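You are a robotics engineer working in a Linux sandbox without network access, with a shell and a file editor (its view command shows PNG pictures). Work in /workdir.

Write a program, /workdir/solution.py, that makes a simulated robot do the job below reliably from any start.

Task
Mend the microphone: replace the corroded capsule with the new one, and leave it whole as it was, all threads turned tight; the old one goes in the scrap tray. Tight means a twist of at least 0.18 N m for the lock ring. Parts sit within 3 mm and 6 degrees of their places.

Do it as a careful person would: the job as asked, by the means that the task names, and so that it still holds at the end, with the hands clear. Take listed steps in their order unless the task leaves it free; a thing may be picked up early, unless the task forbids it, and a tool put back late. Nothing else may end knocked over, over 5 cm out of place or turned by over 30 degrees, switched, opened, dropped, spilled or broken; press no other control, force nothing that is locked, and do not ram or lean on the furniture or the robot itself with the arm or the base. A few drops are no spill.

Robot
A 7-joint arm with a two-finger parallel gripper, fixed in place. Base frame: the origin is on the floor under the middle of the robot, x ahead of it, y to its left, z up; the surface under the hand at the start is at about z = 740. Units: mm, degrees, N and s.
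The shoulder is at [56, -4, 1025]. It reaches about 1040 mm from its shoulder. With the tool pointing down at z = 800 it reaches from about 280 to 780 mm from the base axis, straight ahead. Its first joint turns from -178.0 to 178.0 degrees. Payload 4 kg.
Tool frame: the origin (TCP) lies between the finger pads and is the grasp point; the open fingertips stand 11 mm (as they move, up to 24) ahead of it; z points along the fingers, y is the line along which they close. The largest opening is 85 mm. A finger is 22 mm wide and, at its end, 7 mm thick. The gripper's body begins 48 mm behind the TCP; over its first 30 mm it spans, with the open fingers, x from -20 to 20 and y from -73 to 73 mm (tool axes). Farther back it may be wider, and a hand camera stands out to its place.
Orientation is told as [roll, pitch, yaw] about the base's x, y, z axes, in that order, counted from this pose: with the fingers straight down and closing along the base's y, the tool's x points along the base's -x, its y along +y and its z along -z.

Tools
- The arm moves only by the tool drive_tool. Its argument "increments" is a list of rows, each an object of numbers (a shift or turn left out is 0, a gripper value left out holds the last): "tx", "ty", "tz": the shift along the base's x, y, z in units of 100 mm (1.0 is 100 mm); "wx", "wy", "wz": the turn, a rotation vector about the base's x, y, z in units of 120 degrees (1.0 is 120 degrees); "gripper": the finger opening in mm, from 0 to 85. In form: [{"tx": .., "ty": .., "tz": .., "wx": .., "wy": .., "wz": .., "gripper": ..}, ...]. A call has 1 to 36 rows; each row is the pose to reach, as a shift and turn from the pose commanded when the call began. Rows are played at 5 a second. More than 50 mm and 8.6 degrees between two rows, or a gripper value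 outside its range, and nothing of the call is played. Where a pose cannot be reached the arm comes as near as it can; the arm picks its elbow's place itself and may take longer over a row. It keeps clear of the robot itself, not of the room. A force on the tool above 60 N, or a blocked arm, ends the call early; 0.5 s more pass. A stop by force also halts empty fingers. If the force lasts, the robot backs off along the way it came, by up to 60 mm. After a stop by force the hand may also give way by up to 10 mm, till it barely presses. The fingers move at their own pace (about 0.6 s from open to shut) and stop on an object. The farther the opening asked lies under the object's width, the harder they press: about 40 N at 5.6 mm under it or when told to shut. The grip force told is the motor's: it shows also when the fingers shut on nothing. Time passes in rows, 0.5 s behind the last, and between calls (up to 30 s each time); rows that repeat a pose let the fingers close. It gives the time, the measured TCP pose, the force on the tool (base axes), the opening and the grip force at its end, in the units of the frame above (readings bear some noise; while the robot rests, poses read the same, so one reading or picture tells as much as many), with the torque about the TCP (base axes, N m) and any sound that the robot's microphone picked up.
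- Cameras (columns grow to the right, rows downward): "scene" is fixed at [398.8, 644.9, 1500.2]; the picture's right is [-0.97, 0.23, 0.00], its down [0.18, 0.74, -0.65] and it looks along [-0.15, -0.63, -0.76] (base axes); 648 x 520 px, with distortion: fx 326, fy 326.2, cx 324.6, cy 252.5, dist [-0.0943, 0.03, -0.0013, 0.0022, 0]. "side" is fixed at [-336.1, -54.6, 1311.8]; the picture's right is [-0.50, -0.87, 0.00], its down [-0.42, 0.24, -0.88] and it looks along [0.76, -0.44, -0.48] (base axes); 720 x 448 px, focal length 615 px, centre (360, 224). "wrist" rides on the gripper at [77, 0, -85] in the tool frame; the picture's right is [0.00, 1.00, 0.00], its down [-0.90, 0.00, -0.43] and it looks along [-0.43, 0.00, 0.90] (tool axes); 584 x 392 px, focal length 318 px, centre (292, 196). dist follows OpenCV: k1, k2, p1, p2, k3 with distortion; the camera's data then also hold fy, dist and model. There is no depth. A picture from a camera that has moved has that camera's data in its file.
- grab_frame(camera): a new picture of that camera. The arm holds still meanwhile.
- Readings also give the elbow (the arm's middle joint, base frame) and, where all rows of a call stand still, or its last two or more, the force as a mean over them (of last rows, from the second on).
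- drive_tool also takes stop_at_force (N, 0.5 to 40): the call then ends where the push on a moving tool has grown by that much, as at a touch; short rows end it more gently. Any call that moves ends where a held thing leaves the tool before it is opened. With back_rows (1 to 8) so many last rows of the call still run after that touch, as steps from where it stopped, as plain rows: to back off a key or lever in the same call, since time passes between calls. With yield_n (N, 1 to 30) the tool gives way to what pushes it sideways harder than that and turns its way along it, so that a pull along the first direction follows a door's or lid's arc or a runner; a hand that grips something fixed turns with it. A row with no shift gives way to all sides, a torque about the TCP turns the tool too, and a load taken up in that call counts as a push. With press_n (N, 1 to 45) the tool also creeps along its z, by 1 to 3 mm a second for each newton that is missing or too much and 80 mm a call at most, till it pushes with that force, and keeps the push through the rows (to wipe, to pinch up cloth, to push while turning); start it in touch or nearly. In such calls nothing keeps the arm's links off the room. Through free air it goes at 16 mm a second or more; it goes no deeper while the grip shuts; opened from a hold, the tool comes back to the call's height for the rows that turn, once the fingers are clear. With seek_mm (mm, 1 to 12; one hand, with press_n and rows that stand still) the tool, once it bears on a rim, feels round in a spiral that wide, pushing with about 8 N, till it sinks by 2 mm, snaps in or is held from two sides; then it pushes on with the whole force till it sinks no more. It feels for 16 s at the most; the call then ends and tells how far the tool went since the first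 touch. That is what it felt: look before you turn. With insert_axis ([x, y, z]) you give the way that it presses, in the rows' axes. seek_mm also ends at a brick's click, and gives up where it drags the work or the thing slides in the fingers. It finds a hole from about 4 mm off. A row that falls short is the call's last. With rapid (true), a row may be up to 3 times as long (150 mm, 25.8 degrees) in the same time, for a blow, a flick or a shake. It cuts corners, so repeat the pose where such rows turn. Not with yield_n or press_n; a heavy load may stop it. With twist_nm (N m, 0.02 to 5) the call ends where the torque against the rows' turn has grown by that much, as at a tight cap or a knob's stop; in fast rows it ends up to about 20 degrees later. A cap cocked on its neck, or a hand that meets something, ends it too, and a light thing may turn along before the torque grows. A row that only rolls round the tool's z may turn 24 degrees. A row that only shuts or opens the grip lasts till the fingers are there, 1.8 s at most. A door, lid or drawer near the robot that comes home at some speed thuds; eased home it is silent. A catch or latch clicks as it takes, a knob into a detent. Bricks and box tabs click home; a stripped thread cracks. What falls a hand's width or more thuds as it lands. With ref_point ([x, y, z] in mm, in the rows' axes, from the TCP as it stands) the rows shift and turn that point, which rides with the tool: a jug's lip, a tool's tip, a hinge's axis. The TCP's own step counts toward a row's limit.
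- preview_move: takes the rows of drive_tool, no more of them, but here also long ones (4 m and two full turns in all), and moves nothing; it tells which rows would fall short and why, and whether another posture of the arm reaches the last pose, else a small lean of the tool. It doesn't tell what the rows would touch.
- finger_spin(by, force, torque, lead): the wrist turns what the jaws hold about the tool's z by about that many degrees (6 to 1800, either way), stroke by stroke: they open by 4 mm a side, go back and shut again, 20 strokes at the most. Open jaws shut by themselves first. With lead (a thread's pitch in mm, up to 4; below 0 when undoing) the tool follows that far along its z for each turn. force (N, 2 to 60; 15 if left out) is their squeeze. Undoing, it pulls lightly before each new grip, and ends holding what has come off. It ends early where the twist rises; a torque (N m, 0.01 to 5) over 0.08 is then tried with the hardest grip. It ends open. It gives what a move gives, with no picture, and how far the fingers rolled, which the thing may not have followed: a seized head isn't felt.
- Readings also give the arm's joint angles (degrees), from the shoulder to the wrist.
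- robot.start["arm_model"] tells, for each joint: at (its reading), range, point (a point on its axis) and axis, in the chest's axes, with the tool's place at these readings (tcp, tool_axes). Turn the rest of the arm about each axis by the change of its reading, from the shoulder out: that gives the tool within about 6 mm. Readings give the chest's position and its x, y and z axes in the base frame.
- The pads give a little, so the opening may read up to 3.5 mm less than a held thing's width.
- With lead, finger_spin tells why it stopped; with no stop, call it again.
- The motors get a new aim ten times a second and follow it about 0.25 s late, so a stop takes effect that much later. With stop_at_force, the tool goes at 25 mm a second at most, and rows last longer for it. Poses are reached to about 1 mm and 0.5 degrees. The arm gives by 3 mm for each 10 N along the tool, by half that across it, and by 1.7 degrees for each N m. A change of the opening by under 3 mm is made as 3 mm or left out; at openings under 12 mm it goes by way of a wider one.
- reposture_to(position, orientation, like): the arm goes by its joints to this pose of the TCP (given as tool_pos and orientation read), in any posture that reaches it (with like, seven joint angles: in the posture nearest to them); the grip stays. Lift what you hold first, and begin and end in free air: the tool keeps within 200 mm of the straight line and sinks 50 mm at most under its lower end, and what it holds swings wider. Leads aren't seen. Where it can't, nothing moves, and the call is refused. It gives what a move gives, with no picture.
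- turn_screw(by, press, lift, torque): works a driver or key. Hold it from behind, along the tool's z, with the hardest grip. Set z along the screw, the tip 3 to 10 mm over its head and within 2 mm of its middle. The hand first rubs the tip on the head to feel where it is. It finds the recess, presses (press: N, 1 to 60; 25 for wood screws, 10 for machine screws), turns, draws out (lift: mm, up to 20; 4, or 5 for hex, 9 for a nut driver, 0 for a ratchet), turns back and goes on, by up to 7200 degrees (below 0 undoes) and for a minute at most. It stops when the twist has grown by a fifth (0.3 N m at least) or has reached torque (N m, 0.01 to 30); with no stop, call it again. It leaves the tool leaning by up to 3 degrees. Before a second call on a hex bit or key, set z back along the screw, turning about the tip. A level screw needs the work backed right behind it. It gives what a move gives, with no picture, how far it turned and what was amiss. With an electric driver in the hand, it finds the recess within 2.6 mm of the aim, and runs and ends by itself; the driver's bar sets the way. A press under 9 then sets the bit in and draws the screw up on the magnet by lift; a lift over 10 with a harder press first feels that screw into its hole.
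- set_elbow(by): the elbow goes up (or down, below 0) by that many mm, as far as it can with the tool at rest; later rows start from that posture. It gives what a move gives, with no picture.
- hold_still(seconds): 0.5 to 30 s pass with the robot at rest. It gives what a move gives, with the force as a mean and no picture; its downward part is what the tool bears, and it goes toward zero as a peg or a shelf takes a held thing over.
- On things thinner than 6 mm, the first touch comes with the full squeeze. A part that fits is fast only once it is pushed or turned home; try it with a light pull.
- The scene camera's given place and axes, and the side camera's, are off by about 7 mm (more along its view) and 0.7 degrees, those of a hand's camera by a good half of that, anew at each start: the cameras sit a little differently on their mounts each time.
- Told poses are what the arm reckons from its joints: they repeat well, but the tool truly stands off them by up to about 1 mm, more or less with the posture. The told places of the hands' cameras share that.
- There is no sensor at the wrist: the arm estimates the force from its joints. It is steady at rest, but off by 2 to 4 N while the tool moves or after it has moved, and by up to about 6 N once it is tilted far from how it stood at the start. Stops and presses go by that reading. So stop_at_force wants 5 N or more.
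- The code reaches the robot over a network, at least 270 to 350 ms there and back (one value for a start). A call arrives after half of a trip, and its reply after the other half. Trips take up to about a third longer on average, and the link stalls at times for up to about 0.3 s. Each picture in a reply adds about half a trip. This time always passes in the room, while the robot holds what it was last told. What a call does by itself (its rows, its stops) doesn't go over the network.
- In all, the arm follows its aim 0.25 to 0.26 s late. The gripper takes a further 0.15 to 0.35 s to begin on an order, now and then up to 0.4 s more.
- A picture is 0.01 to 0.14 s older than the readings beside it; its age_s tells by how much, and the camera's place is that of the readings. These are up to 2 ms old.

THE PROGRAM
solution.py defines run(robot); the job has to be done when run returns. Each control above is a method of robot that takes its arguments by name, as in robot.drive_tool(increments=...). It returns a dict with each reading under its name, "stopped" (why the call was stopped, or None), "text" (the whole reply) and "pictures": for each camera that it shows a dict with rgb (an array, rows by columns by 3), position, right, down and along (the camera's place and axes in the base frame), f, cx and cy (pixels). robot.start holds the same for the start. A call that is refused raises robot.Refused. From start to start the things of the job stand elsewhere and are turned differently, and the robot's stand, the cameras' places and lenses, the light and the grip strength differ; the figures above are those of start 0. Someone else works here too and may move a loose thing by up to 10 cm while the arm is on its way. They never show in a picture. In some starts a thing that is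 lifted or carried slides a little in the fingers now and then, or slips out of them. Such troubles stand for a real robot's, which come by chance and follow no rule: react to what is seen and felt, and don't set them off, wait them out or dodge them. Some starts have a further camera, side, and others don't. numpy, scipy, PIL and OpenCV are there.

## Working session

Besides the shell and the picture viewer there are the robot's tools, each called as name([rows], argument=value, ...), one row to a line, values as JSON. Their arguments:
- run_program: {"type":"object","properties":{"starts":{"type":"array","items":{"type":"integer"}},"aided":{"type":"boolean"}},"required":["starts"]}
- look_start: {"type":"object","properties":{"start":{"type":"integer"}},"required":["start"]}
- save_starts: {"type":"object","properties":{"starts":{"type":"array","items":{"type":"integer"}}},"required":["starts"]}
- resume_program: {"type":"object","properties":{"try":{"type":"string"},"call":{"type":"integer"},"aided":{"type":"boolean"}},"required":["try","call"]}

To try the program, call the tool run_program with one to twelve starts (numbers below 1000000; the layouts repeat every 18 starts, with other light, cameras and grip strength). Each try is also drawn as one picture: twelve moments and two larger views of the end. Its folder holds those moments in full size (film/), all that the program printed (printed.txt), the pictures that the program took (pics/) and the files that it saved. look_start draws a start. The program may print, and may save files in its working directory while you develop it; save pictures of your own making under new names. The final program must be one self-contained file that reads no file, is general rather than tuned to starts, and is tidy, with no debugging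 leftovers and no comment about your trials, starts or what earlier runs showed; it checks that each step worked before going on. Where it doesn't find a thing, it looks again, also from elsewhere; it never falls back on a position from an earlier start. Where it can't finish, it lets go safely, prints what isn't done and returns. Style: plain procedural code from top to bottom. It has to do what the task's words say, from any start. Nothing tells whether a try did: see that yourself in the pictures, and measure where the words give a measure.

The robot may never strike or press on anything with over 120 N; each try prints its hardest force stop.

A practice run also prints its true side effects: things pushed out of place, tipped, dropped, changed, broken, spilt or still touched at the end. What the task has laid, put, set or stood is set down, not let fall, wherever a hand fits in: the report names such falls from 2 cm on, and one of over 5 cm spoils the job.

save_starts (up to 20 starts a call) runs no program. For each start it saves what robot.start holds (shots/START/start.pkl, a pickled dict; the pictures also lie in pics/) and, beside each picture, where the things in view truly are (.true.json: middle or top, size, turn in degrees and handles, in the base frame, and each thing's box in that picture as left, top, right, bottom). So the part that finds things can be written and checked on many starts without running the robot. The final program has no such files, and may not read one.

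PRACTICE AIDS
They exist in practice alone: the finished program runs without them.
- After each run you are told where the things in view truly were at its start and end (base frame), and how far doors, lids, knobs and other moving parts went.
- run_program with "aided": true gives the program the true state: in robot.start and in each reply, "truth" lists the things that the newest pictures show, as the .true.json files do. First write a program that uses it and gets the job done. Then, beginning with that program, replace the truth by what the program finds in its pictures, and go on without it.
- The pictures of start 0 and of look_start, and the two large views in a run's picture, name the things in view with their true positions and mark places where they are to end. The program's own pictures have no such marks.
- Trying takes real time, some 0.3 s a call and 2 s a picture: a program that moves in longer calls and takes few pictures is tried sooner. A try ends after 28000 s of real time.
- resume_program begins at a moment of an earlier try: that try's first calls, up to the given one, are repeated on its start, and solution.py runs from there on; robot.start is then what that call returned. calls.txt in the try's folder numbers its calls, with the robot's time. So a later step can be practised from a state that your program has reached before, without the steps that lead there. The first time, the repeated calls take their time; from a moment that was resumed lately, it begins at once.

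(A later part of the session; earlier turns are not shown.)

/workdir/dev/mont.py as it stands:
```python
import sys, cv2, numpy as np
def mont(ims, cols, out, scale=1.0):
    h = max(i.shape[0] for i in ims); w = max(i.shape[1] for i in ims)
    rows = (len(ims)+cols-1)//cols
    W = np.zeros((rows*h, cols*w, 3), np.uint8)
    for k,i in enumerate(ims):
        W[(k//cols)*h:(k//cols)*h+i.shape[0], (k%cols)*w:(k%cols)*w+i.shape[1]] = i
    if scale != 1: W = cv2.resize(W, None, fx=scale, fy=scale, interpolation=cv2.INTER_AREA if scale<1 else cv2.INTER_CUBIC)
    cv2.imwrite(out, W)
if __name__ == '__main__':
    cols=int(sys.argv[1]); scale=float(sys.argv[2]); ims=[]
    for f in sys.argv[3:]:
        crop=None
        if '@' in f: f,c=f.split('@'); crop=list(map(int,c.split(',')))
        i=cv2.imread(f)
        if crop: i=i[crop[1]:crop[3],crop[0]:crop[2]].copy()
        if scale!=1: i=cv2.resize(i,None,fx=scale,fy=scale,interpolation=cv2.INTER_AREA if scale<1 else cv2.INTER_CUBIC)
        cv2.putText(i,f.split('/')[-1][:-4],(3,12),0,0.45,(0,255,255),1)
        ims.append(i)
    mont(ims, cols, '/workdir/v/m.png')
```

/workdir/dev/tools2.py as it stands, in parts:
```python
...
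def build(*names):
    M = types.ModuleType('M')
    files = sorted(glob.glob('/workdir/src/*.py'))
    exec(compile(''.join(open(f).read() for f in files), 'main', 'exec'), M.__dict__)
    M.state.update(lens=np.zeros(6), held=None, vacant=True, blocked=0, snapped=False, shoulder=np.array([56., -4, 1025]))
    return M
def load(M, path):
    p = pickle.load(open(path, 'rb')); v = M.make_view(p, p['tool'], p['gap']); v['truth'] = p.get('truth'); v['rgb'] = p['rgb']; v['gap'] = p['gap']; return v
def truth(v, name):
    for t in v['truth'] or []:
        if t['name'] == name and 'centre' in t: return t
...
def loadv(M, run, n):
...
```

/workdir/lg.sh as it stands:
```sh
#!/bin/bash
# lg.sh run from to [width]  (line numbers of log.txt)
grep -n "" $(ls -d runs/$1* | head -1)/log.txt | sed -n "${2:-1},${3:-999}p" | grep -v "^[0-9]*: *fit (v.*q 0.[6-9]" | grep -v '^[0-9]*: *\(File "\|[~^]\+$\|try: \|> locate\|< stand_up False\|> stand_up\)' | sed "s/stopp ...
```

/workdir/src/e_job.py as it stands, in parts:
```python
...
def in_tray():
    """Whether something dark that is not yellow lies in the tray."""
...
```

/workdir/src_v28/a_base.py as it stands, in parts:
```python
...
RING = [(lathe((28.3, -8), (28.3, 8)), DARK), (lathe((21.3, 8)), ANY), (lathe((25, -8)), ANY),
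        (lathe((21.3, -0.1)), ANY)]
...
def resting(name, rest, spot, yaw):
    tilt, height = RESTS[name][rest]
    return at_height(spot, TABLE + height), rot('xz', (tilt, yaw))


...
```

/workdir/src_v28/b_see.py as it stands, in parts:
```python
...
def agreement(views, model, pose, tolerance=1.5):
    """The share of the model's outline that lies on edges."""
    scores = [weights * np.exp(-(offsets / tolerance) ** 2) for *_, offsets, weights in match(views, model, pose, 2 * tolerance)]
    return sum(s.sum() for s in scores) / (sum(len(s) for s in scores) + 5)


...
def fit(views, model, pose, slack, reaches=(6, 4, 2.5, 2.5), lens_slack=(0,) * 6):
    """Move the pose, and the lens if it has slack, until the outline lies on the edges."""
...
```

run_program(starts=[12,13,14,19,25,34,36,37], aided=true)

```text
start 12: the program ran to its end; ended at 745 s after 269 calls; force stops 0; side effects: none; picture: runs/028_start12/film.png
truly, at the start (base frame, mm): studio microphone middle [125.0, -526.0, 783.0], turned 177.0 degrees; foam windshield middle [125.0, -526.0, 862.0], turned 177.0 degrees; capsule middle [78.0, -668.0, 750.0], turned -119.0 degrees; lock ring middle [125.0, -526.0, 820.0], turned 177.0 degrees; scrap tray top [275.0, -635.0, 744.0], turned 0.0 degrees; terminal nut middle [360.0, -400.0, 748.0], turned 180.0 degrees; terminal nut middle [360.0, -460.0, 748.0], turned 180.0 degrees; lamp lens middle [430.0, -460.0, 749.0], turned 180.0 degrees
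truly, at the end (base frame, mm): studio microphone middle [125.0, -526.0, 783.0], turned 177.0 degrees; mesh basket middle [125.0, -526.0, 850.0], turned 177.0 degrees; foam windshield middle [123.0, -658.0, 768.0], turned 176.0 degrees; capsule middle [-32.0, -625.0, 773.0], turned -100.0 degrees; lock ring middle [-17.0, -478.0, 748.0], turned 48.0 degrees; scrap tray top [275.0, -635.0, 744.0], turned 0.0 degrees; capsule holder middle [-30.0, -625.0, 749.0], turned 180.0 degrees; safety tape middle [-190.0, -507.0, 748.0], turned 176.0 degrees; master tape middle [-190.0, -415.0, 748.0], turned -177.0 degrees; label middle [-175.0, -686.0, 815.0], turned 180.0 degrees; drive middle [-190.0, -597.0, 748.0], turned -178.0 degrees; label feeder middle [-175.0, -726.0, 777.0], turned 180.0 degrees; mailer left inner wall middle [-312.0, -474.0, 741.0], turned to 0.0 degrees (shut 90.0, open 0.0); scrap tray middle [275.0, -635.0, 751.0], turned 180.0 degrees; mailer left wall top middle [-349.0, -474.0, 741.0], turned to 0.0 degrees (shut 90.0, open 0.0); leaflet middle [133.0, -845.0, 873.0], turned 178.0 degrees
truly, parts that move: mailer left inner wall turns from 90 (shut) to 0 (open) degrees: 0 at the start, 0 to 0 on the way, 0 at the end; mailer left wall top turns from 90 (shut) to 0 (open) degrees: 0 at the start, 0 to 0 on the way, 0 at the end; mailer left back ear turns from 90 (shut) to 0 (open) degrees: 0 at the start, 0 to 0 on the way, 0 at the end; mailer left outer wall turns from 90 (shut) to 0 (open) degrees: -0 at the start, -0 to -0 on the way, -0 at the end
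the foam slipped out of the fingers
the ring slipped out of the fingers
the ring slipped out of the fingers
stopping: the ring was not found
not done: scrapping the old capsule, seating the new capsule, seating the basket, seating the ring, seating the foam
calls 267 pics 71 sim 744.6 real 604

start 13: the program ran to its end; ended at 683 s after 236 calls; force stops 0; side effects: none; picture: runs/028_start13/film.png
truly, at the start (base frame, mm): studio microphone middle [438.0, -289.0, 783.0], turned -142.0 degrees; foam windshield middle [438.0, -289.0, 862.0], turned -142.0 degrees; capsule middle [359.0, -468.0, 750.0], turned -109.0 degrees; lock ring middle [438.0, -289.0, 820.0], turned -142.0 degrees; scrap tray top [573.0, -184.0, 744.0], turned 45.0 degrees; label middle [290.0, -538.0, 815.0], turned -135.0 degrees; safety tape middle [153.0, -422.0, 748.0], turned -139.0 degrees; drive middle [217.0, -486.0, 748.0], turned -133.0 degrees; capsule holder middle [350.0, -393.0, 749.0], turned -135.0 degrees; master tape middle [88.0, -357.0, 748.0], turned -132.0 degrees; label feeder middle [319.0, -566.0, 777.0], turned -135.0 degrees; mailer left inner wall middle [43.0, -485.0, 741.0], turned to 0.0 degrees (shut 90.0, open 0.0); mailer left wall top middle [17.0, -511.0, 741.0], turned to 0.0 degrees (shut 90.0, open 0.0); mailer left outer wall middle [-10.0, -538.0, 741.0], turned to -0.0 degrees (shut 90.0, open 0.0); mailer left back ear middle [42.0, -609.0, 741.0], turned to 0.0 degrees (shut 90.0, open 0.0); mailer left lid wing middle [100.0, -676.0, 741.0], turned to 0.0 degrees (shut 90.0, open 0.0)
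truly, at the end (base frame, mm): studio microphone middle [438.0, -289.0, 783.0], turned -142.0 degrees; mesh basket middle [439.0, -289.0, 850.0], turned -141.0 degrees; foam windshield middle [417.0, -161.0, 768.0], turned -130.0 degrees; capsule middle [350.0, -392.0, 773.0], turned -88.0 degrees; lock ring middle [296.0, -302.0, 748.0], turned -69.0 degrees; scrap tray top [573.0, -184.0, 744.0], turned 45.0 degrees; capsule holder middle [350.0, -393.0, 749.0], turned -135.0 degrees; label middle [290.0, -538.0, 815.0], turned -135.0 degrees; safety tape middle [153.0, -422.0, 748.0], turned -139.0 degrees; drive middle [217.0, -486.0, 748.0], turned -133.0 degrees; master tape middle [83.0, -361.0, 748.0], turned -135.0 degrees; label feeder middle [319.0, -566.0, 777.0], turned -135.0 degrees; leaflet middle [616.0, -447.0, 873.0], turned -135.0 degrees; scrap tray middle [573.0, -184.0, 751.0], turned -135.0 degrees; mailer left inner wall middle [43.0, -485.0, 741.0], turned to 0.0 degrees (shut 90.0, open 0.0); mailer left wall top middle [17.0, -511.0, 741.0], turned to 0.0 degrees (shut 90.0, open 0.0)
truly, parts that move: mailer left inner wall turns from 90 (shut) to 0 (open) degrees: 0 at the start, 0 to 0 on the way, 0 at the end; mailer left wall top turns from 90 (shut) to 0 (open) degrees: 0 at the start, 0 to 0 on the way, 0 at the end; mailer left outer wall turns from 90 (shut) to 0 (open) degrees: -0 at the start, -0 to -0 on the way, -0 at the end; mailer left back ear turns from 90 (shut) to 0 (open) degrees: 0 at the start, 0 to 0 on the way, 0 at the end; mailer left lid wing turns from 90 (shut) to 0 (open) degrees: 0 at the start, 0 to 0 on the way, 0 at the end; mailer left front ear turns from 90 (shut) to 0 (open) degrees: -0 at the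 start, -0 to -0 on the way, -0 at the end
the foam slipped out of the fingers
the ring slipped out of the fingers
stopping: the ring was not found
not done: scrapping the old capsule, seating the new capsule, seating the basket, seating the ring, seating the foam
calls 234 pics 64 sim 683.0 real 586

start 14: the program ran to its end; ended at 1023 s after 376 calls; force stops 0; side effects: none; picture: runs/028_start14/film.png
truly, at the start (base frame, mm): studio microphone middle [175.0, -571.0, 783.0], turned -163.0 degrees; foam windshield middle [175.0, -571.0, 862.0], turned -163.0 degrees; capsule middle [183.0, -447.0, 750.0], turned 112.0 degrees; lock ring middle [175.0, -571.0, 820.0], turned -163.0 degrees; scrap tray top [325.0, -585.0, 744.0], turned 0.0 degrees; master tape middle [-140.0, -365.0, 748.0], turned -177.0 degrees; safety tape middle [-140.0, -457.0, 748.0], turned 176.0 degrees; mailer left inner wall middle [-262.0, -424.0, 741.0], turned to 0.0 degrees (shut 90.0, open 0.0); drive middle [-140.0, -547.0, 748.0], turned -178.0 degrees; label middle [-125.0, -636.0, 815.0], turned 180.0 degrees; mailer left wall top middle [-299.0, -424.0, 741.0], turned to 0.0 degrees (shut 90.0, open 0.0); mailer left outer wall middle [-337.0, -424.0, 741.0], turned to -0.0 degrees (shut 90.0, open 0.0); mailer left front ear middle [-351.0, -336.0, 741.0], turned to -0.0 degrees (shut 90.0, open 0.0); capsule holder middle [20.0, -575.0, 749.0], turned -180.0 degrees; mailer left back ear middle [-351.0, -511.0, 741.0], turned to 0.0 degrees (shut 90.0, open 0.0); label feeder middle [-125.0, -676.0, 777.0], turned 180.0 degrees
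truly, at the end (base frame, mm): studio microphone middle [175.0, -571.0, 783.0], turned -162.0 degrees; foam windshield middle [175.0, -571.0, 862.0], turned -157.0 degrees; capsule middle [175.0, -571.0, 841.0], turned 18.0 degrees; lock ring middle [175.0, -571.0, 820.0], turned 11.0 degrees; corroded capsule middle [325.0, -585.0, 754.0], turned 89.0 degrees; scrap tray top [325.0, -585.0, 744.0], turned 0.0 degrees; leaflet middle [191.0, -783.0, 873.0], turned -178.0 degrees; capsule holder middle [20.0, -575.0, 749.0], turned 180.0 degrees; scrap tray middle [325.0, -585.0, 751.0], turned -180.0 degrees; screening can middle [410.0, -610.0, 769.0], turned -180.0 degrees; pointer knob middle [410.0, -540.0, 748.0], turned -180.0 degrees; fuse cap middle [410.0, -475.0, 753.0], turned 180.0 degrees; label middle [-125.0, -636.0, 815.0], turned 180.0 degrees; terminal nut middle [410.0, -410.0, 748.0], turned 180.0 degrees; screening can middle [480.0, -610.0, 769.0], turned -180.0 degrees; label feeder middle [-125.0, -676.0, 777.0], turned 180.0 degrees
truly, parts that move: mailer left inner wall turns from 90 (shut) to 0 (open) degrees: 0 at the start, 0 to 0 on the way, 0 at the end; mailer left wall top turns from 90 (shut) to 0 (open) degrees: 0 at the start, 0 to 0 on the way, 0 at the end; mailer left outer wall turns from 90 (shut) to 0 (open) degrees: -0 at the start, -0 to -0 on the way, -0 at the end; mailer left front ear turns from 90 (shut) to 0 (open) degrees: -0 at the start, -0 to -0 on the way, -0 at the end; mailer left back ear turns from 90 (shut) to 0 (open) degrees: 0 at the start, 0 to 0 on the way, 0 at the end; mailer left lid wing turns from 90 (shut) to 0 (open) degrees: 0 at the start, 0 to 0 on the way, 0 at the end
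the foam slipped out of the fingers
the basket slipped out of the fingers
the old capsule slipped out of the fingers
the new capsule slipped out of the fingers
the microphone is mended
calls 372 pics 85 sim 1023.0 real 815

start 19: the program ran to its end; ended at 658 s after 243 calls; force stops 0; side effects: mc worn was dropped, not set down; picture: runs/028_start19/film.png
truly, at the start (base frame, mm): studio microphone middle [385.0, -309.0, 783.0], turned -139.0 degrees; foam windshield middle [385.0, -309.0, 862.0], turned -139.0 degrees; capsule middle [275.0, -491.0, 750.0], turned -58.0 degrees; lock ring middle [385.0, -309.0, 820.0], turned -139.0 degrees; scrap tray top [573.0, -255.0, 744.0], turned 45.0 degrees; scrap tray middle [573.0, -255.0, 751.0], turned -135.0 degrees; screening can middle [651.0, -212.0, 769.0], turned -135.0 degrees; fuse cap middle [555.0, -117.0, 753.0], turned -135.0 degrees; pointer knob middle [601.0, -163.0, 748.0], turned -135.0 degrees; terminal nut middle [509.0, -71.0, 748.0], turned -135.0 degrees; leaflet middle [622.0, -493.0, 873.0], turned -133.0 degrees; screening can middle [700.0, -163.0, 769.0], turned -135.0 degrees; pointer knob middle [651.0, -113.0, 748.0], turned -135.0 degrees; terminal nut middle [467.0, -28.0, 748.0], turned -135.0 degrees; pointer knob middle [605.0, -67.0, 748.0], turned -135.0 degrees; lamp lens middle [559.0, -21.0, 749.0], turned -135.0 degrees
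truly, at the end (base frame, mm): studio microphone middle [386.0, -309.0, 783.0], turned -139.0 degrees; mesh basket middle [476.0, -435.0, 770.0], turned -173.0 degrees; foam windshield middle [278.0, -392.0, 768.0], turned -162.0 degrees; capsule middle [349.0, -464.0, 773.0], turned 109.0 degrees; lock ring middle [438.0, -193.0, 748.0], turned 8.0 degrees; corroded capsule middle [476.0, -396.0, 750.0], turned 78.0 degrees; scrap tray top [573.0, -255.0, 744.0], turned 45.0 degrees; master tape middle [88.0, -428.0, 748.0], turned -132.0 degrees; safety tape middle [153.0, -493.0, 748.0], turned -139.0 degrees; label middle [290.0, -608.0, 815.0], turned -135.0 degrees; drive middle [217.0, -556.0, 748.0], turned -133.0 degrees; capsule holder middle [350.0, -463.0, 749.0], turned -135.0 degrees
truly, parts that move: mailer left inner wall turns from 90 (shut) to 0 (open) degrees: 0 at the start, 0 to 0 on the way, 0 at the end; mailer left wall top turns from 90 (shut) to 0 (open) degrees: 0 at the start, 0 to 0 on the way, 0 at the end; mailer left back ear turns from 90 (shut) to 0 (open) degrees: 0 at the start, 0 to 0 on the way, 0 at the end; mailer left outer wall turns from 90 (shut) to 0 (open) degrees: -0 at the start, -0 to -0 on the way, -0 at the end; mailer left lid wing turns from 90 (shut) to 0 (open) degrees: 0 at the start, 0 to 0 on the way, 0 at the end
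the new capsule slipped out of the fingers
the foam slipped out of the fingers
the basket slipped out of the fingers
the old capsule slipped out of the fingers
stopping: the old capsule was not found
not done: scrapping the old capsule, seating the new capsule, seating the basket, seating the ring, seating the foam
calls 239 pics 59 sim 657.9 real 511

start 25: the program ran to its end; ended at 948 s after 329 calls; force stops 0; side effects: none; picture: runs/028_start25/film.png
truly, at the start (base frame, mm): studio microphone middle [517.0, -248.0, 783.0], turned -145.0 degrees; foam windshield middle [517.0, -248.0, 862.0], turned -145.0 degrees; capsule middle [361.0, -395.0, 750.0], turned -48.0 degrees; lock ring middle [517.0, -248.0, 820.0], turned -145.0 degrees; scrap tray top [679.0, -148.0, 744.0], turned 45.0 degrees; label middle [396.0, -502.0, 815.0], turned -135.0 degrees; safety tape middle [260.0, -387.0, 748.0], turned -139.0 degrees; drive middle [323.0, -450.0, 748.0], turned -133.0 degrees; master tape middle [194.0, -322.0, 748.0], turned -132.0 degrees; mailer left inner wall middle [150.0, -449.0, 741.0], turned to 0.0 degrees (shut 90.0, open 0.0); mailer left wall top middle [123.0, -476.0, 741.0], turned to 0.0 degrees (shut 90.0, open 0.0); label feeder middle [425.0, -531.0, 777.0], turned -135.0 degrees; mailer left outer wall middle [97.0, -502.0, 741.0], turned to -0.0 degrees (shut 90.0, open 0.0); capsule holder middle [456.0, -357.0, 749.0], turned -135.0 degrees; mailer left back ear middle [148.0, -574.0, 741.0], turned to 0.0 degrees (shut 90.0, open 0.0); mailer left front ear middle [25.0, -451.0, 741.0], turned to -0.0 degrees (shut 90.0, open 0.0)
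truly, at the end (base frame, mm): studio microphone middle [516.0, -249.0, 783.0], turned -90.0 degrees; foam windshield middle [516.0, -248.0, 862.0], turned -55.0 degrees; capsule middle [516.0, -249.0, 841.0], turned 90.0 degrees; lock ring middle [516.0, -249.0, 820.0], turned -152.0 degrees; corroded capsule middle [695.0, -134.0, 754.0], turned 135.0 degrees; scrap tray top [680.0, -149.0, 744.0], turned 45.0 degrees; capsule holder middle [456.0, -357.0, 749.0], turned -135.0 degrees; leaflet middle [770.0, -337.0, 873.0], turned -133.0 degrees; scrap tray middle [680.0, -149.0, 751.0], turned -135.0 degrees; label middle [396.0, -502.0, 815.0], turned -135.0 degrees; screening can middle [757.0, -106.0, 769.0], turned -135.0 degrees; pointer knob middle [707.0, -57.0, 748.0], turned -135.0 degrees; fuse cap middle [661.0, -11.0, 753.0], turned -135.0 degrees; label feeder middle [425.0, -531.0, 777.0], turned -135.0 degrees; drive middle [323.0, -450.0, 748.0], turned -133.0 degrees; safety tape middle [260.0, -387.0, 748.0], turned -139.0 degrees
truly, parts that move: mailer left inner wall turns from 90 (shut) to 0 (open) degrees: 0 at the start, 0 to 0 on the way, 0 at the end; mailer left wall top turns from 90 (shut) to 0 (open) degrees: 0 at the start, 0 to 0 on the way, 0 at the end; mailer left outer wall turns from 90 (shut) to 0 (open) degrees: -0 at the start, -0 to -0 on the way, -0 at the end; mailer left back ear turns from 90 (shut) to 0 (open) degrees: 0 at the start, 0 to 0 on the way, 0 at the end; mailer left front ear turns from 90 (shut) to 0 (open) degrees: -0 at the start, -0 to -0 on the way, -0 at the end; mailer left lid wing turns from 90 (shut) to 0 (open) degrees: 0 at the start, 0 to 0 on the way, 0 at the end
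the ring slipped out of the fingers
the old capsule slipped out of the fingers
the foam slipped out of the fingers
the microphone is mended
calls 326 pics 71 sim 947.9 real 768

start 34: the program ran to its end; ended at 828 s after 291 calls; force stops 0; side effects: mc worn was dropped, not set down; picture: runs/028_start34/film.png
truly, at the start (base frame, mm): studio microphone middle [144.0, -447.0, 783.0], turned 177.0 degrees; foam windshield middle [144.0, -447.0, 862.0], turned 177.0 degrees; capsule middle [174.0, -595.0, 750.0], turned 129.0 degrees; lock ring middle [144.0, -447.0, 820.0], turned 177.0 degrees; scrap tray top [275.0, -585.0, 744.0], turned 0.0 degrees; master tape middle [-190.0, -365.0, 748.0], turned -177.0 degrees; safety tape middle [-190.0, -457.0, 748.0], turned 176.0 degrees; label middle [-175.0, -636.0, 815.0], turned 180.0 degrees; drive middle [-190.0, -547.0, 748.0], turned -178.0 degrees; mailer left inner wall middle [-312.0, -424.0, 741.0], turned to 0.0 degrees (shut 90.0, open 0.0); capsule holder middle [-30.0, -575.0, 749.0], turned -180.0 degrees; mailer left wall top middle [-349.0, -424.0, 741.0], turned to 0.0 degrees (shut 90.0, open 0.0)
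truly, at the end (base frame, mm): studio microphone middle [144.0, -446.0, 783.0], turned -131.0 degrees; foam windshield middle [144.0, -446.0, 862.0], turned -178.0 degrees; capsule middle [144.0, -446.0, 841.0], turned -131.0 degrees; lock ring middle [144.0, -446.0, 820.0], turned -156.0 degrees; corroded capsule middle [317.0, -570.0, 766.0], turned 157.0 degrees; scrap tray top [277.0, -584.0, 744.0], turned 0.0 degrees; scrap tray middle [277.0, -584.0, 751.0], turned -180.0 degrees; fuse cap middle [360.0, -475.0, 753.0], turned 180.0 degrees; capsule holder middle [-30.0, -575.0, 749.0], turned 180.0 degrees; terminal nut middle [360.0, -410.0, 748.0], turned 180.0 degrees; pointer knob middle [360.0, -540.0, 748.0], turned -180.0 degrees; terminal nut middle [360.0, -350.0, 748.0], turned 180.0 degrees; screening can middle [360.0, -610.0, 769.0], turned -180.0 degrees; leaflet middle [157.0, -779.0, 873.0], turned 175.0 degrees; pointer knob middle [430.0, -475.0, 748.0], turned -180.0 degrees; lamp lens middle [430.0, -410.0, 749.0], turned 180.0 degrees
truly, parts that move: mailer left inner wall turns from 90 (shut) to 0 (open) degrees: 0 at the start, 0 to 0 on the way, 0 at the end; mailer left wall top turns from 90 (shut) to 0 (open) degrees: 0 at the start, 0 to 0 on the way, 0 at the end; mailer left outer wall turns from 90 (shut) to 0 (open) degrees: -0 at the start, -0 to -0 on the way, -0 at the end; mailer left back ear turns from 90 (shut) to 0 (open) degrees: 0 at the start, 0 to 0 on the way, 0 at the end
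the foam slipped out of the fingers
the ring slipped out of the fingers
the old capsule slipped out of the fingers
the microphone is mended
calls 288 pics 60 sim 827.5 real 707

start 36: the program ran to its end; ended at 825 s after 283 calls; force stops 0; side effects: none; picture: runs/028_start36/film.png
truly, at the start (base frame, mm): studio microphone middle [226.0, -388.0, 783.0], turned -167.0 degrees; foam windshield middle [226.0, -388.0, 862.0], turned -167.0 degrees; capsule middle [103.0, -546.0, 750.0], turned -20.0 degrees; lock ring middle [226.0, -388.0, 820.0], turned -167.0 degrees; scrap tray top [375.0, -535.0, 744.0], turned 0.0 degrees; label middle [-75.0, -586.0, 815.0], turned 180.0 degrees; capsule holder middle [48.0, -558.0, 749.0], turned -174.0 degrees; safety tape middle [-90.0, -407.0, 748.0], turned 176.0 degrees; drive middle [-90.0, -497.0, 748.0], turned -178.0 degrees; master tape middle [-90.0, -315.0, 748.0], turned -177.0 degrees; label feeder middle [-75.0, -626.0, 777.0], turned 180.0 degrees; leaflet middle [238.0, -730.0, 873.0], turned 176.0 degrees; mailer left inner wall middle [-212.0, -374.0, 741.0], turned to 0.0 degrees (shut 90.0, open 0.0); scrap tray middle [375.0, -535.0, 751.0], turned 180.0 degrees
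truly, at the end (base frame, mm): studio microphone middle [226.0, -387.0, 783.0], turned -115.0 degrees; foam windshield middle [225.0, -387.0, 862.0], turned 163.0 degrees; capsule middle [226.0, -387.0, 841.0], turned -115.0 degrees; lock ring middle [226.0, -387.0, 820.0], turned -157.0 degrees; corroded capsule middle [393.0, -534.0, 754.0], turned 91.0 degrees; scrap tray top [376.0, -536.0, 744.0], turned 0.0 degrees; scrap tray middle [376.0, -536.0, 751.0], turned -180.0 degrees; fuse cap middle [460.0, -425.0, 753.0], turned 180.0 degrees; terminal nut middle [460.0, -360.0, 748.0], turned 180.0 degrees; capsule holder middle [48.0, -558.0, 749.0], turned -174.0 degrees; terminal nut middle [460.0, -300.0, 748.0], turned 180.0 degrees; pointer knob middle [460.0, -490.0, 748.0], turned -180.0 degrees; screening can middle [460.0, -560.0, 769.0], turned -180.0 degrees; leaflet middle [238.0, -730.0, 873.0], turned 176.0 degrees; lamp lens middle [530.0, -360.0, 749.0], turned 180.0 degrees; pointer knob middle [530.0, -425.0, 748.0], turned -180.0 degrees
truly, parts that move: mailer left inner wall turns from 90 (shut) to 0 (open) degrees: 0 at the start, 0 to 0 on the way, 0 at the end; mailer left wall top turns from 90 (shut) to 0 (open) degrees: 0 at the start, 0 to 0 on the way, 0 at the end; mailer left lid wing turns from 90 (shut) to 0 (open) degrees: 0 at the start, 0 to 0 on the way, 0 at the end; mailer left outer wall turns from 90 (shut) to 0 (open) degrees: -0 at the start, -0 to -0 on the way, -0 at the end
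the ring slipped out of the fingers
the foam slipped out of the fingers
the microphone is mended
calls 282 pics 61 sim 824.4 real 716

start 37: the program ran to its end; ended at 1194 s after 443 calls; force stops 0; side effects: none; picture: runs/028_start37/film.png
truly, at the start (base frame, mm): studio microphone middle [385.0, -309.0, 783.0], turned -139.0 degrees; foam windshield middle [385.0, -309.0, 862.0], turned -139.0 degrees; capsule middle [275.0, -491.0, 750.0], turned -58.0 degrees; lock ring middle [385.0, -309.0, 820.0], turned -139.0 degrees; scrap tray top [573.0, -255.0, 744.0], turned 45.0 degrees; safety tape middle [153.0, -493.0, 748.0], turned -139.0 degrees; master tape middle [88.0, -428.0, 748.0], turned -132.0 degrees; label middle [290.0, -609.0, 815.0], turned -135.0 degrees; capsule holder middle [350.0, -463.0, 749.0], turned -135.0 degrees; drive middle [217.0, -557.0, 748.0], turned -133.0 degrees; mailer left inner wall middle [43.0, -555.0, 741.0], turned to 0.0 degrees (shut 90.0, open 0.0); label feeder middle [319.0, -637.0, 777.0], turned -135.0 degrees; mailer left wall top middle [17.0, -582.0, 741.0], turned to 0.0 degrees (shut 90.0, open 0.0); mailer left outer wall middle [-10.0, -608.0, 741.0], turned to -0.0 degrees (shut 90.0, open 0.0); mailer left back ear middle [42.0, -680.0, 741.0], turned to 0.0 degrees (shut 90.0, open 0.0); mailer left front ear middle [-81.0, -557.0, 741.0], turned to -0.0 degrees (shut 90.0, open 0.0)
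truly, at the end (base frame, mm): studio microphone middle [385.0, -310.0, 783.0], turned -140.0 degrees; foam windshield middle [385.0, -311.0, 862.0], turned 67.0 degrees; capsule middle [385.0, -310.0, 841.0], turned 40.0 degrees; lock ring middle [385.0, -310.0, 820.0], turned -20.0 degrees; corroded capsule middle [587.0, -242.0, 754.0], turned -44.0 degrees; scrap tray top [573.0, -255.0, 744.0], turned 45.0 degrees; capsule holder middle [350.0, -463.0, 749.0], turned -135.0 degrees; scrap tray middle [573.0, -255.0, 751.0], turned -135.0 degrees; leaflet middle [622.0, -493.0, 873.0], turned -133.0 degrees; fuse cap middle [555.0, -117.0, 753.0], turned -135.0 degrees; screening can middle [650.0, -212.0, 769.0], turned -135.0 degrees; pointer knob middle [601.0, -163.0, 748.0], turned -135.0 degrees; label middle [290.0, -609.0, 815.0], turned -135.0 degrees; terminal nut middle [509.0, -71.0, 748.0], turned -135.0 degrees; terminal nut middle [467.0, -28.0, 748.0], turned -135.0 degrees; safety tape middle [153.0, -493.0, 748.0], turned -139.0 degrees
truly, parts that move: mailer left inner wall turns from 90 (shut) to 0 (open) degrees: 0 at the start, 0 to 0 on the way, 0 at the end; mailer left wall top turns from 90 (shut) to 0 (open) degrees: 0 at the start, 0 to 0 on the way, 0 at the end; mailer left outer wall turns from 90 (shut) to 0 (open) degrees: -0 at the start, -0 to -0 on the way, -0 at the end; mailer left back ear turns from 90 (shut) to 0 (open) degrees: 0 at the start, 0 to 0 on the way, 0 at the end; mailer left front ear turns from 90 (shut) to 0 (open) degrees: -0 at the start, -0 to -0 on the way, -0 at the end; mailer left lid wing turns from 90 (shut) to 0 (open) degrees: 0 at the start, 0 to 0 on the way, 0 at the end
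the new capsule slipped out of the fingers
the foam slipped out of the fingers
the basket slipped out of the fingers
the foam slipped out of the fingers
the microphone is mended
calls 441 pics 102 sim 1194.1 real 918
```

```bash
cd /workdir
for s in 12 13; do echo "== $s"; n=$(grep -n "DROP ring" runs/028_start$s/log.txt | cut -d: -f1); ./lg.sh 028_start$s $((n)) $((n+75)) 170 | grep -v "fit (v\|best_of\|descend\|take_off\|^[0-9]*: #" | head -42; done
```

```text
== 12
102: !! DROP ring row 7 [-6.4, -499.7, 944.9] None None
103: !! SLID ring #105 in tool [0.2 -0. 16.1] -> [64.8 -18.9 196.8] T [16.0, -563.0, 748.0] y41.0 t180 tool <[-6.4 -499.7 944.9] yaw -86.9 tilt 0.1> gap 0.00
106: > find_lost #106 t338
107: > survey #109 t344
113: < find_lost None ['microphone', 'holder', 'tray', 'new capsule', 'foam', 'ring'] ['old capsule', 'basket']
117: search ring None [0.16, 0.15, 0.13, 0.12, 0.11] T [16.0, -563.0, 748.0] y41.0 t180
119: search ring <[15.1 -562.7 748. ] yaw 0.0 tilt 0.0> [0.74, 0.72, 0.72, 0.7, 0.69] T [16.0, -563.0, 748.0] y41.0 t180
120: search ring <[14.8 -563.1 748. ] yaw 0.0 tilt 0.0> [0.68, 0.68, 0.66, 0.64, 0.64] T [16.0, -563.0, 748.0] y41.0 t180
122: < locate (v31, v32) <[14.8 -563.1 748. ] yaw 0.0 tilt 0.0> T [16.0, -563.0, 748.0] y41.0 t180
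126: < close_on True hold <[0. 0. 16.] yaw -124.6 tilt 0.0> world <[14.9 -563.2 748.2] yaw 0.0 tilt 0.1> T [15.0, -563.0, 748.0] y41.0 t180 gap 57.30 42.20
128: > set_down <[23.4 -437.3 748. ] yaw -60.0 tilt 0.0> #131 t396
136: search ring <[23.4 -437.9 748. ] yaw 0.0 tilt 0.0> [0.73, 0.72, 0.72, 0.7, 0.7] T [24.0, -438.0, 748.0] y-19.0 t180
138: < locate (v34, v35) <[23.4 -437.9 748. ] yaw 0.0 tilt 0.0> T [24.0, -438.0, 748.0] y-19.0 t180
141: < close_on True hold <[-6.5 0. 16. ] yaw 90.0 tilt 55.0> world <[22.7 -436.7 747.9] yaw -109.9 tilt 0.0> T [24.0, -437.0, 748.0] y-19.0 t180 gap 58.00 42.40
143: > set_down <[23.4 -437.3 768.3] yaw -60.0 tilt 90.0> #147 t436
152: search ring <[24.1 -440. 768.3] yaw -59.7 tilt 89.5> [0.61, 0.61, 0.58, 0.58, 0.58] T [24.0, -440.0, 769.0] y120.0 t90
154: < locate (v37, v38) <[24.1 -440. 768.3] yaw -59.6 tilt 89.5> T [24.0, -440.0, 769.0] y120.0 t90
157: < close_on True hold <[4.1 0. 17.1] yaw 90.0 tilt 35.5> world <[23.4 -439.5 768. ] yaw -60.1 tilt 89.4> T [24.0, -439.0, 769.0] y121.0 t90 gap 57.50 42.60
159: > set_down <[-36.6 -477.3 748. ] yaw -150.0 tilt 0.0> #167 t492
160: !! SLID ring #168 in tool [5.4 -0.2 17.2] -> [-130.5 2.2 119.7] T [26.0, -440.0, 769.0] y125.0 t89 tool <[8.3 -447.8 945. ] yaw 29.6 tilt 53.7> gap 0.00
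163: > find_lost #169 t498
164: > survey #172 t503
170: < find_lost None ['microphone', 'holder', 'tray', 'new capsule', 'foam', 'ring'] ['old capsule', 'basket']
174: search ring <[24.8 -439.9 768.3] yaw -60.5 tilt 89.5> [0.66, 0.65, 0.65, 0.65, 0.59] T [25.0, -440.0, 769.0] y119.0 t90
176: search ring <[24.7 -439.9 768.3] yaw -60.5 tilt 89.5> [0.66, 0.65, 0.65, 0.65, 0.59] T [25.0, -440.0, 769.0] y119.0 t90
177: search ring <[24.9 -440.1 768.3] yaw -60.3 tilt 89.6> [0.61, 0.6, 0.56, 0.56, 0.56] T [25.0, -440.0, 769.0] y119.0 t90
== 13
116: !! DROP ring row 5 [425.5, -284.0, 944.6] None None
117: !! SLID ring #121 in tool [-0.8 -0.2 18.1] -> [200.7 -179. 196.3] T [161.0, -331.0, 748.0] y-29.0 t0 tool <[425.5 -284. 944.6] yaw 148.4 tilt 0.1> gap 0.00
120: > find_lost #122 t370
124: < locate (v29) <[437.8 -288.4 740. ] yaw 0.0 tilt 0.0> T [438.0, -289.0, 783.0] y-142.0 t0
126: < close_on False hold <[-0. 0. 16.] yaw -37.4 tilt 0.0> world <[436.8 -288.5 870.8] yaw -0.0 tilt 0.2> gap 81.90 0.00
127: > survey #136 t407
133: < find_lost None ['microphone', 'holder', 'tray', 'new capsule', 'foam', 'ring'] ['old capsule', 'basket']
137: search ring None [0.33, 0.32, 0.31, 0.3, 0.28] T [161.0, -331.0, 748.0] y-29.0 t0
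139: search ring None [0.38, 0.38, 0.37, 0.36, 0.36] T [161.0, -331.0, 748.0] y-29.0 t0
140: > survey 1.00 .. #147 t430
146: search ring <[160.2 -330.7 748. ] yaw 0.0 tilt 0.0> [0.8, 0.79, 0.79, 0.77, 0.65] T [161.0, -331.0, 748.0] y-29.0 t0
147: search ring <[160. -330.9 748. ] yaw 0.0 tilt 0.0> [0.85, 0.85, 0.85, 0.85, 0.85] T [161.0, -331.0, 748.0] y-29.0 t0
149: < locate (v38, v39) <[160. -331. 748.] yaw 0.0 tilt 0.0> T [161.0, -331.0, 748.0] y-29.0 t0
153: < close_on True hold <[0.1 0. 16. ] yaw -133.2 tilt 0.0> world <[160.2 -331.1 747.8] yaw -0.0 tilt 0.1> T [160.0, -331.0, 748.0] y-29.0 t0 gap 57.30 43.50
155: > set_down <[296. -300.8 748. ] yaw -40.0 tilt 0.0> #166 t485
163: search ring <[295.7 -301.1 748. ] yaw 0.0 tilt 0.0> [0.79, 0.79, 0.78, 0.74, 0.74] T [296.0, -302.0, 748.0] y-69.0 t0
165: search ring <[295.7 -301.1 748. ] yaw 0.0 tilt 0.0> [0.79, 0.79, 0.78, 0.74, 0.74] T [296.0, -302.0, 748.0] y-69.0 t0
166: search ring <[295.7 -301. 748. ] yaw 0.0 tilt 0.0> [0.79, 0.79, 0.79, 0.79, 0.75] T [296.0, -302.0, 748.0] y-69.0 t0
168: search ring <[295.7 -301. 748. ] yaw 0.0 tilt 0.0> [0.79, 0.79, 0.79, 0.79, 0.75] T [296.0, -302.0, 748.0] y-69.0 t0
169: search ring <[295.7 -301.1 748. ] yaw 0.0 tilt 0.0> [0.8, 0.8, 0.8, 0.79, 0.75] T [296.0, -302.0, 748.0] y-69.0 t0
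171: search ring <[295.7 -301.1 748. ] yaw 0.0 tilt 0.0> [0.8, 0.8, 0.8, 0.8, 0.75] T [296.0, -302.0, 748.0] y-69.0 t0
172: search ring <[295.6 -301. 748. ] yaw 0.0 tilt 0.0> [0.8, 0.79, 0.79, 0.78, 0.75] T [296.0, -302.0, 748.0] y-69.0 t0
174: search ring <[295.6 -301. 748. ] yaw 0.0 tilt 0.0> [0.8, 0.79, 0.79, 0.78, 0.75] T [296.0, -302.0, 748.0] y-69.0 t0
175: search ring <[295.7 -301.1 748. ] yaw 0.0 tilt 0.0> [0.79, 0.79, 0.79, 0.79, 0.74] T [296.0, -302.0, 748.0] y-69.0 t0
177: search ring <[295.7 -301.1 748. ] yaw 0.0 tilt 0.0> [0.79, 0.79, 0.79, 0.79, 0.74] T [296.0, -302.0, 748.0] y-69.0 t0
178: search ring <[295.8 -301.1 748. ] yaw 0.0 tilt 0.0> [0.79, 0.78, 0.78, 0.74, 0.74] T [296.0, -302.0, 748.0] y-69.0 t0
180: search ring <[295.8 -301.1 748. ] yaw 0.0 tilt 0.0> [0.79, 0.78, 0.78, 0.74, 0.74] T [296.0, -302.0, 748.0] y-69.0 t0
181: search ring <[295.7 -301.2 748. ] yaw 0.0 tilt 0.0> [0.8, 0.79, 0.79, 0.75, 0.74] T [296.0, -302.0, 748.0] y-69.0 t0
183: search ring <[295.7 -301.2 748. ] yaw 0.0 tilt 0.0> [0.8, 0.79, 0.79, 0.75, 0.74] T [296.0, -302.0, 748.0] y-69.0 t0
184: search ring <[295.5 -301.2 748. ] yaw 0.0 tilt 0.0> [0.8, 0.8, 0.79, 0.75, 0.75] T [296.0, -302.0, 748.0] y-69.0 t0
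186: search ring <[295.5 -301.2 748. ] yaw 0.0 tilt 0.0> [0.8, 0.8, 0.79, 0.75, 0.75] T [296.0, -302.0, 748.0] y-69.0 t0
187: search ring <[295.6 -301.1 748. ] yaw 0.0 tilt 0.0> [0.79, 0.79, 0.78, 0.74, 0.74] T [296.0, -302.0, 748.0] y-69.0 t0
189: search ring <[295.6 -301.1 748. ] yaw 0.0 tilt 0.0> [0.79, 0.79, 0.78, 0.74, 0.74] T [296.0, -302.0, 748.0] y-69.0 t0
190: search ring <[295.6 -301. 748. ] yaw 0.0 tilt 0.0> [0.8, 0.8, 0.8, 0.79, 0.76] T [296.0, -302.0, 748.0] y-69.0 t0
```

```bash
cd /workdir && ./lg.sh 028_start13 161 172 200; grep -n "" runs/028_start13/log.txt | sed -n 162,168p | cut -c1-160;  ./lg.sh 028_start12 178 215 170 | grep -v "best_of\|descend\|take_off\|^[0-9]*: #"; s=19; n=$(grep -n "DROP old" runs/028_start$s/log.txt | cut -d: -f1); ./lg.sh 028_start$s $((n)) $((n+40)) 170 | grep -v "fit (v\|best_of\|descend\|take_off\|^[0-9]*: #" | head -22
```

```text
163: search ring <[295.7 -301.1 748. ] yaw 0.0 tilt 0.0> [0.79, 0.79, 0.78, 0.74, 0.74] T [296.0, -302.0, 748.0] y-69.0 t0
164: fit (v41, v42) moved [-0. -0. 0.] turn [0. 0. 0.] q 0.48
165: search ring <[295.7 -301.1 748. ] yaw 0.0 tilt 0.0> [0.79, 0.79, 0.78, 0.74, 0.74] T [296.0, -302.0, 748.0] y-69.0 t0
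166: search ring <[295.7 -301. 748. ] yaw 0.0 tilt 0.0> [0.79, 0.79, 0.79, 0.79, 0.75] T [296.0, -302.0, 748.0] y-69.0 t0
167: fit (v43, v44) moved [-0. -0. 0.] turn [0. 0. 0.] q 0.48
168: search ring <[295.7 -301. 748. ] yaw 0.0 tilt 0.0> [0.79, 0.79, 0.79, 0.79, 0.75] T [296.0, -302.0, 748.0] y-69.0 t0
169: search ring <[295.7 -301.1 748. ] yaw 0.0 tilt 0.0> [0.8, 0.8, 0.8, 0.79, 0.75] T [296.0, -302.0, 748.0] y-69.0 t0
170: fit (v45, v46) moved [0. -0. 0.] turn [0. 0. 0.] q 0.48
171: search ring <[295.7 -301.1 748. ] yaw 0.0 tilt 0.0> [0.8, 0.8, 0.8, 0.8, 0.75] T [296.0, -302.0, 748.0] y-69.0 t0
172: search ring <[295.6 -301. 748. ] yaw 0.0 tilt 0.0> [0.8, 0.79, 0.79, 0.78, 0.75] T [296.0, -302.0, 748.0] y-69.0 t0
162:    > locate ring True #172 t501
163:      search ring <[ 295.7 -301.1  748. ] yaw 0.0 tilt 0.0> [0.79, 0.79, 0.78, 0.74, 0.74] T [296.0, -302.0, 748.0] y-69.0 t0
164:      fit (v41, v42) moved [-0. -0.  0.] turn [0. 0. 0.] q 0.48
165:      search ring <[ 295.7 -301.1  748. ] yaw 0.0 tilt 0.0> [0.79, 0.79, 0.78, 0.74, 0.74] T [296.0, -302.0, 748.0] y-69.0 t0
166:      search ring <[ 295.7 -301.   748. ] yaw 0.0 tilt 0.0> [0.79, 0.79, 0.79, 0.79, 0.75] T [296.0, -302.0, 748.0] y-69.0 t0
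167:      fit (v43, v44) moved [-0. -0.  0.] turn [0. 0. 0.] q 0.48
168:      search ring <[ 295.7 -301.   748. ] yaw 0.0 tilt 0.0> [0.79, 0.79, 0.79, 0.79, 0.75] T [296.0, -302.0, 748.0] y-69.0 t0
179: < locate (v45, v46) <[24.9 -440. 768.3] yaw -60.3 tilt 89.5> T [25.0, -440.0, 769.0] y119.0 t90
182: < close_on True hold <[4.1 -0. 17.3] yaw 89.9 tilt 35.5> world <[24.1 -440. 768.3] yaw -60.8 tilt 89.4> T [25.0, -439.0, 769.0] y120.0 t90 gap 57.30 42.20
184: > set_down <[-16.6 -477.3 748. ] yaw 150.0 tilt 0.0> #196 t567
193: search ring <[-17.9 -478.2 748. ] yaw 0.0 tilt 0.0> [0.8, 0.8, 0.8, 0.8, 0.8] T [-17.0, -478.0, 748.0] y48.0 t0
194: fit (v48, v49) moved [-0. -0. 0.] turn [0. 0. 0.] q 0.47
195: search ring <[-17.9 -478.2 748. ] yaw 0.0 tilt 0.0> [0.8, 0.8, 0.8, 0.8, 0.8] T [-17.0, -478.0, 748.0] y48.0 t0
196: search ring <[-17.7 -478.3 748. ] yaw 0.0 tilt 0.0> [0.79, 0.79, 0.79, 0.79, 0.75] T [-17.0, -478.0, 748.0] y48.0 t0
197: fit (v50, v51) moved [-0. 0. 0.] turn [0. 0. 0.] q 0.47
198: search ring <[-17.7 -478.3 748. ] yaw 0.0 tilt 0.0> [0.79, 0.79, 0.79, 0.79, 0.78] T [-17.0, -478.0, 748.0] y48.0 t0
199: search ring <[-17.7 -478.3 748. ] yaw 0.0 tilt 0.0> [0.8, 0.8, 0.8, 0.79, 0.75] T [-17.0, -478.0, 748.0] y48.0 t0
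200: fit (v52, v53) moved [-0. 0. 0.] turn [0. 0. 0.] q 0.46
201: search ring <[-17.7 -478.3 748. ] yaw 0.0 tilt 0.0> [0.8, 0.8, 0.8, 0.8, 0.79] T [-17.0, -478.0, 748.0] y48.0 t0
202: search ring <[-17.7 -478.3 748. ] yaw 0.0 tilt 0.0> [0.81, 0.81, 0.8, 0.8, 0.8] T [-17.0, -478.0, 748.0] y48.0 t0
203: fit (v54, v55) moved [-0. 0.1 0. ] turn [0. 0. 0.] q 0.48
204: search ring <[-17.7 -478.3 748. ] yaw 0.0 tilt 0.0> [0.81, 0.8, 0.8, 0.8, 0.51] T [-17.0, -478.0, 748.0] y48.0 t0
205: search ring <[-17.7 -478.2 748. ] yaw 0.0 tilt 0.0> [0.8, 0.8, 0.8, 0.8, 0.75] T [-17.0, -478.0, 748.0] y48.0 t0
206: fit (v56, v57) moved [-0. 0. 0.] turn [0. 0. 0.] q 0.47
207: search ring <[-17.7 -478.2 748. ] yaw 0.0 tilt 0.0> [0.8, 0.8, 0.79, 0.79, 0.79] T [-17.0, -478.0, 748.0] y48.0 t0
208: search ring <[-17.8 -478.2 748. ] yaw 0.0 tilt 0.0> [0.79, 0.78, 0.78, 0.78, 0.74] T [-17.0, -478.0, 748.0] y48.0 t0
209: fit (v58, v59) moved [-0. 0. 0.] turn [0. 0. 0.] q 0.45
210: search ring <[-17.8 -478.2 748. ] yaw 0.0 tilt 0.0> [0.78, 0.78, 0.78, 0.78, 0.77] T [-17.0, -478.0, 748.0] y48.0 t0
211: search ring <[-17.9 -478.3 748. ] yaw 0.0 tilt 0.0> [0.79, 0.79, 0.79, 0.79, 0.74] T [-17.0, -478.0, 748.0] y48.0 t0
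212: fit (v60, v61) moved [-0. 0. 0.] turn [0. 0. 0.] q 0.47
213: search ring <[-17.9 -478.3 748. ] yaw 0.0 tilt 0.0> [0.79, 0.79, 0.79, 0.79, 0.79] T [-17.0, -478.0, 748.0] y48.0 t0
214: search ring <[-17.8 -478.2 748. ] yaw 0.0 tilt 0.0> [0.8, 0.8, 0.8, 0.8, 0.8] T [-17.0, -478.0, 748.0] y48.0 t0
215: fit (v62, v63) moved [-0.1 0. 0. ] turn [0. 0. 0.] q 0.48
187: !! DROP old capsule row 1 [386.2, -309.5, 905.6] None None
188: !! SLID old capsule #196 in tool [-0. 0.6 17.9] -> [12.4 124.6 155.1] T [476.0, -396.0, 750.0] y78.0 t100 tool <[386.2 -309.5 905.6] yaw 40.5 tilt 0.2> gap 0.00
189: !! MOVED basket #196 [457. -412. 770.] -> T [476.0, -435.0, 770.0] y-173.0 t0 tool <[386.2 -309.5 905.6] yaw 40.5 tilt 0.2>
192: > find_lost #197 t552
193: > survey #200 t557
201: search basket None [0.42, 0.37, 0.36, 0.32, 0.32] T [476.0, -435.0, 770.0] y-173.0 t0
202: < find_lost None ['microphone', 'holder', 'tray', 'new capsule', 'foam', 'ring', 'basket', 'old capsule'] []
203: > scrap old capsule #206 t568
204: > in_tray #206 t568
207: < locate (v45) <[573.5 -255.6 740. ] yaw 45.1 tilt 0.0> T [573.0, -255.0, 751.0] y-135.0 t0
208: < in_tray False T [476.0, -396.0, 750.0] y78.0 t100
210: search old capsule None [0.78, 0.76, 0.76, 0.76, 0.76] T [476.0, -396.0, 750.0] y78.0 t100
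212: search old capsule None [0.78, 0.78, 0.78, 0.78, 0.78] T [476.0, -396.0, 750.0] y78.0 t100
213: > survey 1.00 .. #213 t586
221: search basket None [0.38, 0.29, 0.29, 0.26, 0.23] T [476.0, -435.0, 770.0] y-173.0 t0
222: search old capsule None [0.81, 0.81, 0.81, 0.81, 0.81] T [476.0, -396.0, 750.0] y78.0 t100
223: > survey 1.70 .. #219 t604
```

```bash
cd /workdir/dev && cat > t35.py <<'E'
from tools2 import *
import os
M=build()
rows=[]
for d in sorted(glob.glob('/workdir/runs/02[2-8]_start*')):
    run=os.path.basename(d); k=0
    fs=sorted(glob.glob(d+'/v*.pkl')); ok=[]
    for f in fs:
        p=pickle.load(open(f,'rb')); T=truth(p,'lock ring')
        if T and T['centre'][2]<750 and not p['state']['held'] and np.hypot(*(p['tool'][0]-T['centre'])[:2])<70 and abs(p['tool'][0][2]-945)<3: ok.append((int(f[-7:-4]),T))
    use=[[a,b] for a,b in zip(ok,ok[1:]) if b[0]==a[0]+1][:4:2] or [[o] for o in ok[:1]]
    for g in use:
        vs=[loadv(M,run,n) for n,_ in g]; T=g[0][1]; r=[]
        for rest in (0,2):
            pose,q=M.fit(vs,M.RING,M.resting('ring',rest,T['centre'],0),M.SLIDING); r.append(q)
        r.append(M.agreement(vs,M.RING[2:3],pose)); r.append(M.agreement(vs,M.RING[3:4],pose))
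        rows.append((T['tilt'],run,[n for n,_ in g],np.round(r,2)))
for r in sorted(rows,key=lambda r:r[0]): print(*r)
E
python t35.py
```

```text
0 022_start1 [43] [0.8  0.4  0.01 0.28]
0 022_start16 [50, 51] [0.79 0.47 0.01 0.39]
0 022_start18 [47] [0.78 0.39 0.01 0.19]
0 022_start29 [44] [0.8  0.41 0.01 0.25]
0 022_start3 [58] [0.78 0.39 0.53 0.26]
0 022_start7 [46] [0.77 0.39 0.01 0.19]
0 022_start8 [43] [0.76 0.39 0.01 0.17]
0 023_start0 [47, 48] [0.72 0.41 0.01 0.23]
0 023_start16 [73] [0.78 0.39 0.01 0.17]
0 023_start17 [64] [0.79 0.4  0.02 0.18]
0 023_start4 [70] [0.78 0.4  0.01 0.21]
0 023_start9 [65] [0.81 0.41 0.01 0.26]
0 025_start10 [67, 68] [0.76 0.45 0.01 0.34]
0 025_start12 [29, 30] [0.78 0.52 0.02 0.55]
0 025_start12 [31, 32] [0.82 0.49 0.01 0.52]
0 025_start13 [35, 36] [0.8  0.48 0.01 0.44]
0 027_start14 [69] [0.82 0.41 0.01 0.22]
0 027_start15 [48] [0.8  0.4  0.01 0.2 ]
0 027_start25 [41, 42] [0.84 0.5  0.01 0.53]
0 027_start34 [44, 45] [0.78 0.49 0.01 0.5 ]
0 027_start34 [46, 47] [0.79 0.47 0.01 0.44]
0 027_start35 [105] [0.75 0.38 0.   0.12]
0 028_start13 [38, 39] [0.85 0.52 0.01 0.53]
0 028_start13 [42, 43] [0.82 0.5  0.01 0.5 ]
0 028_start14 [75] [0.81 0.41 0.01 0.22]
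0 028_start25 [55] [0.82 0.41 0.01 0.23]
0 028_start34 [50] [0.76 0.39 0.01 0.18]
0 028_start36 [45] [0.78 0.4  0.02 0.19]
0 028_start37 [68] [0.74 0.38 0.01 0.15]
180 027_start36 [31, 32] [0.51 0.82 0.88 0.66]
180 027_start36 [33, 34] [0.73 0.71 0.64 0.5 ]
180 028_start12 [29, 30] [0.68 0.72 0.68 0.46]
180 028_start12 [31, 32] [0.68 0.67 0.61 0.47]
```

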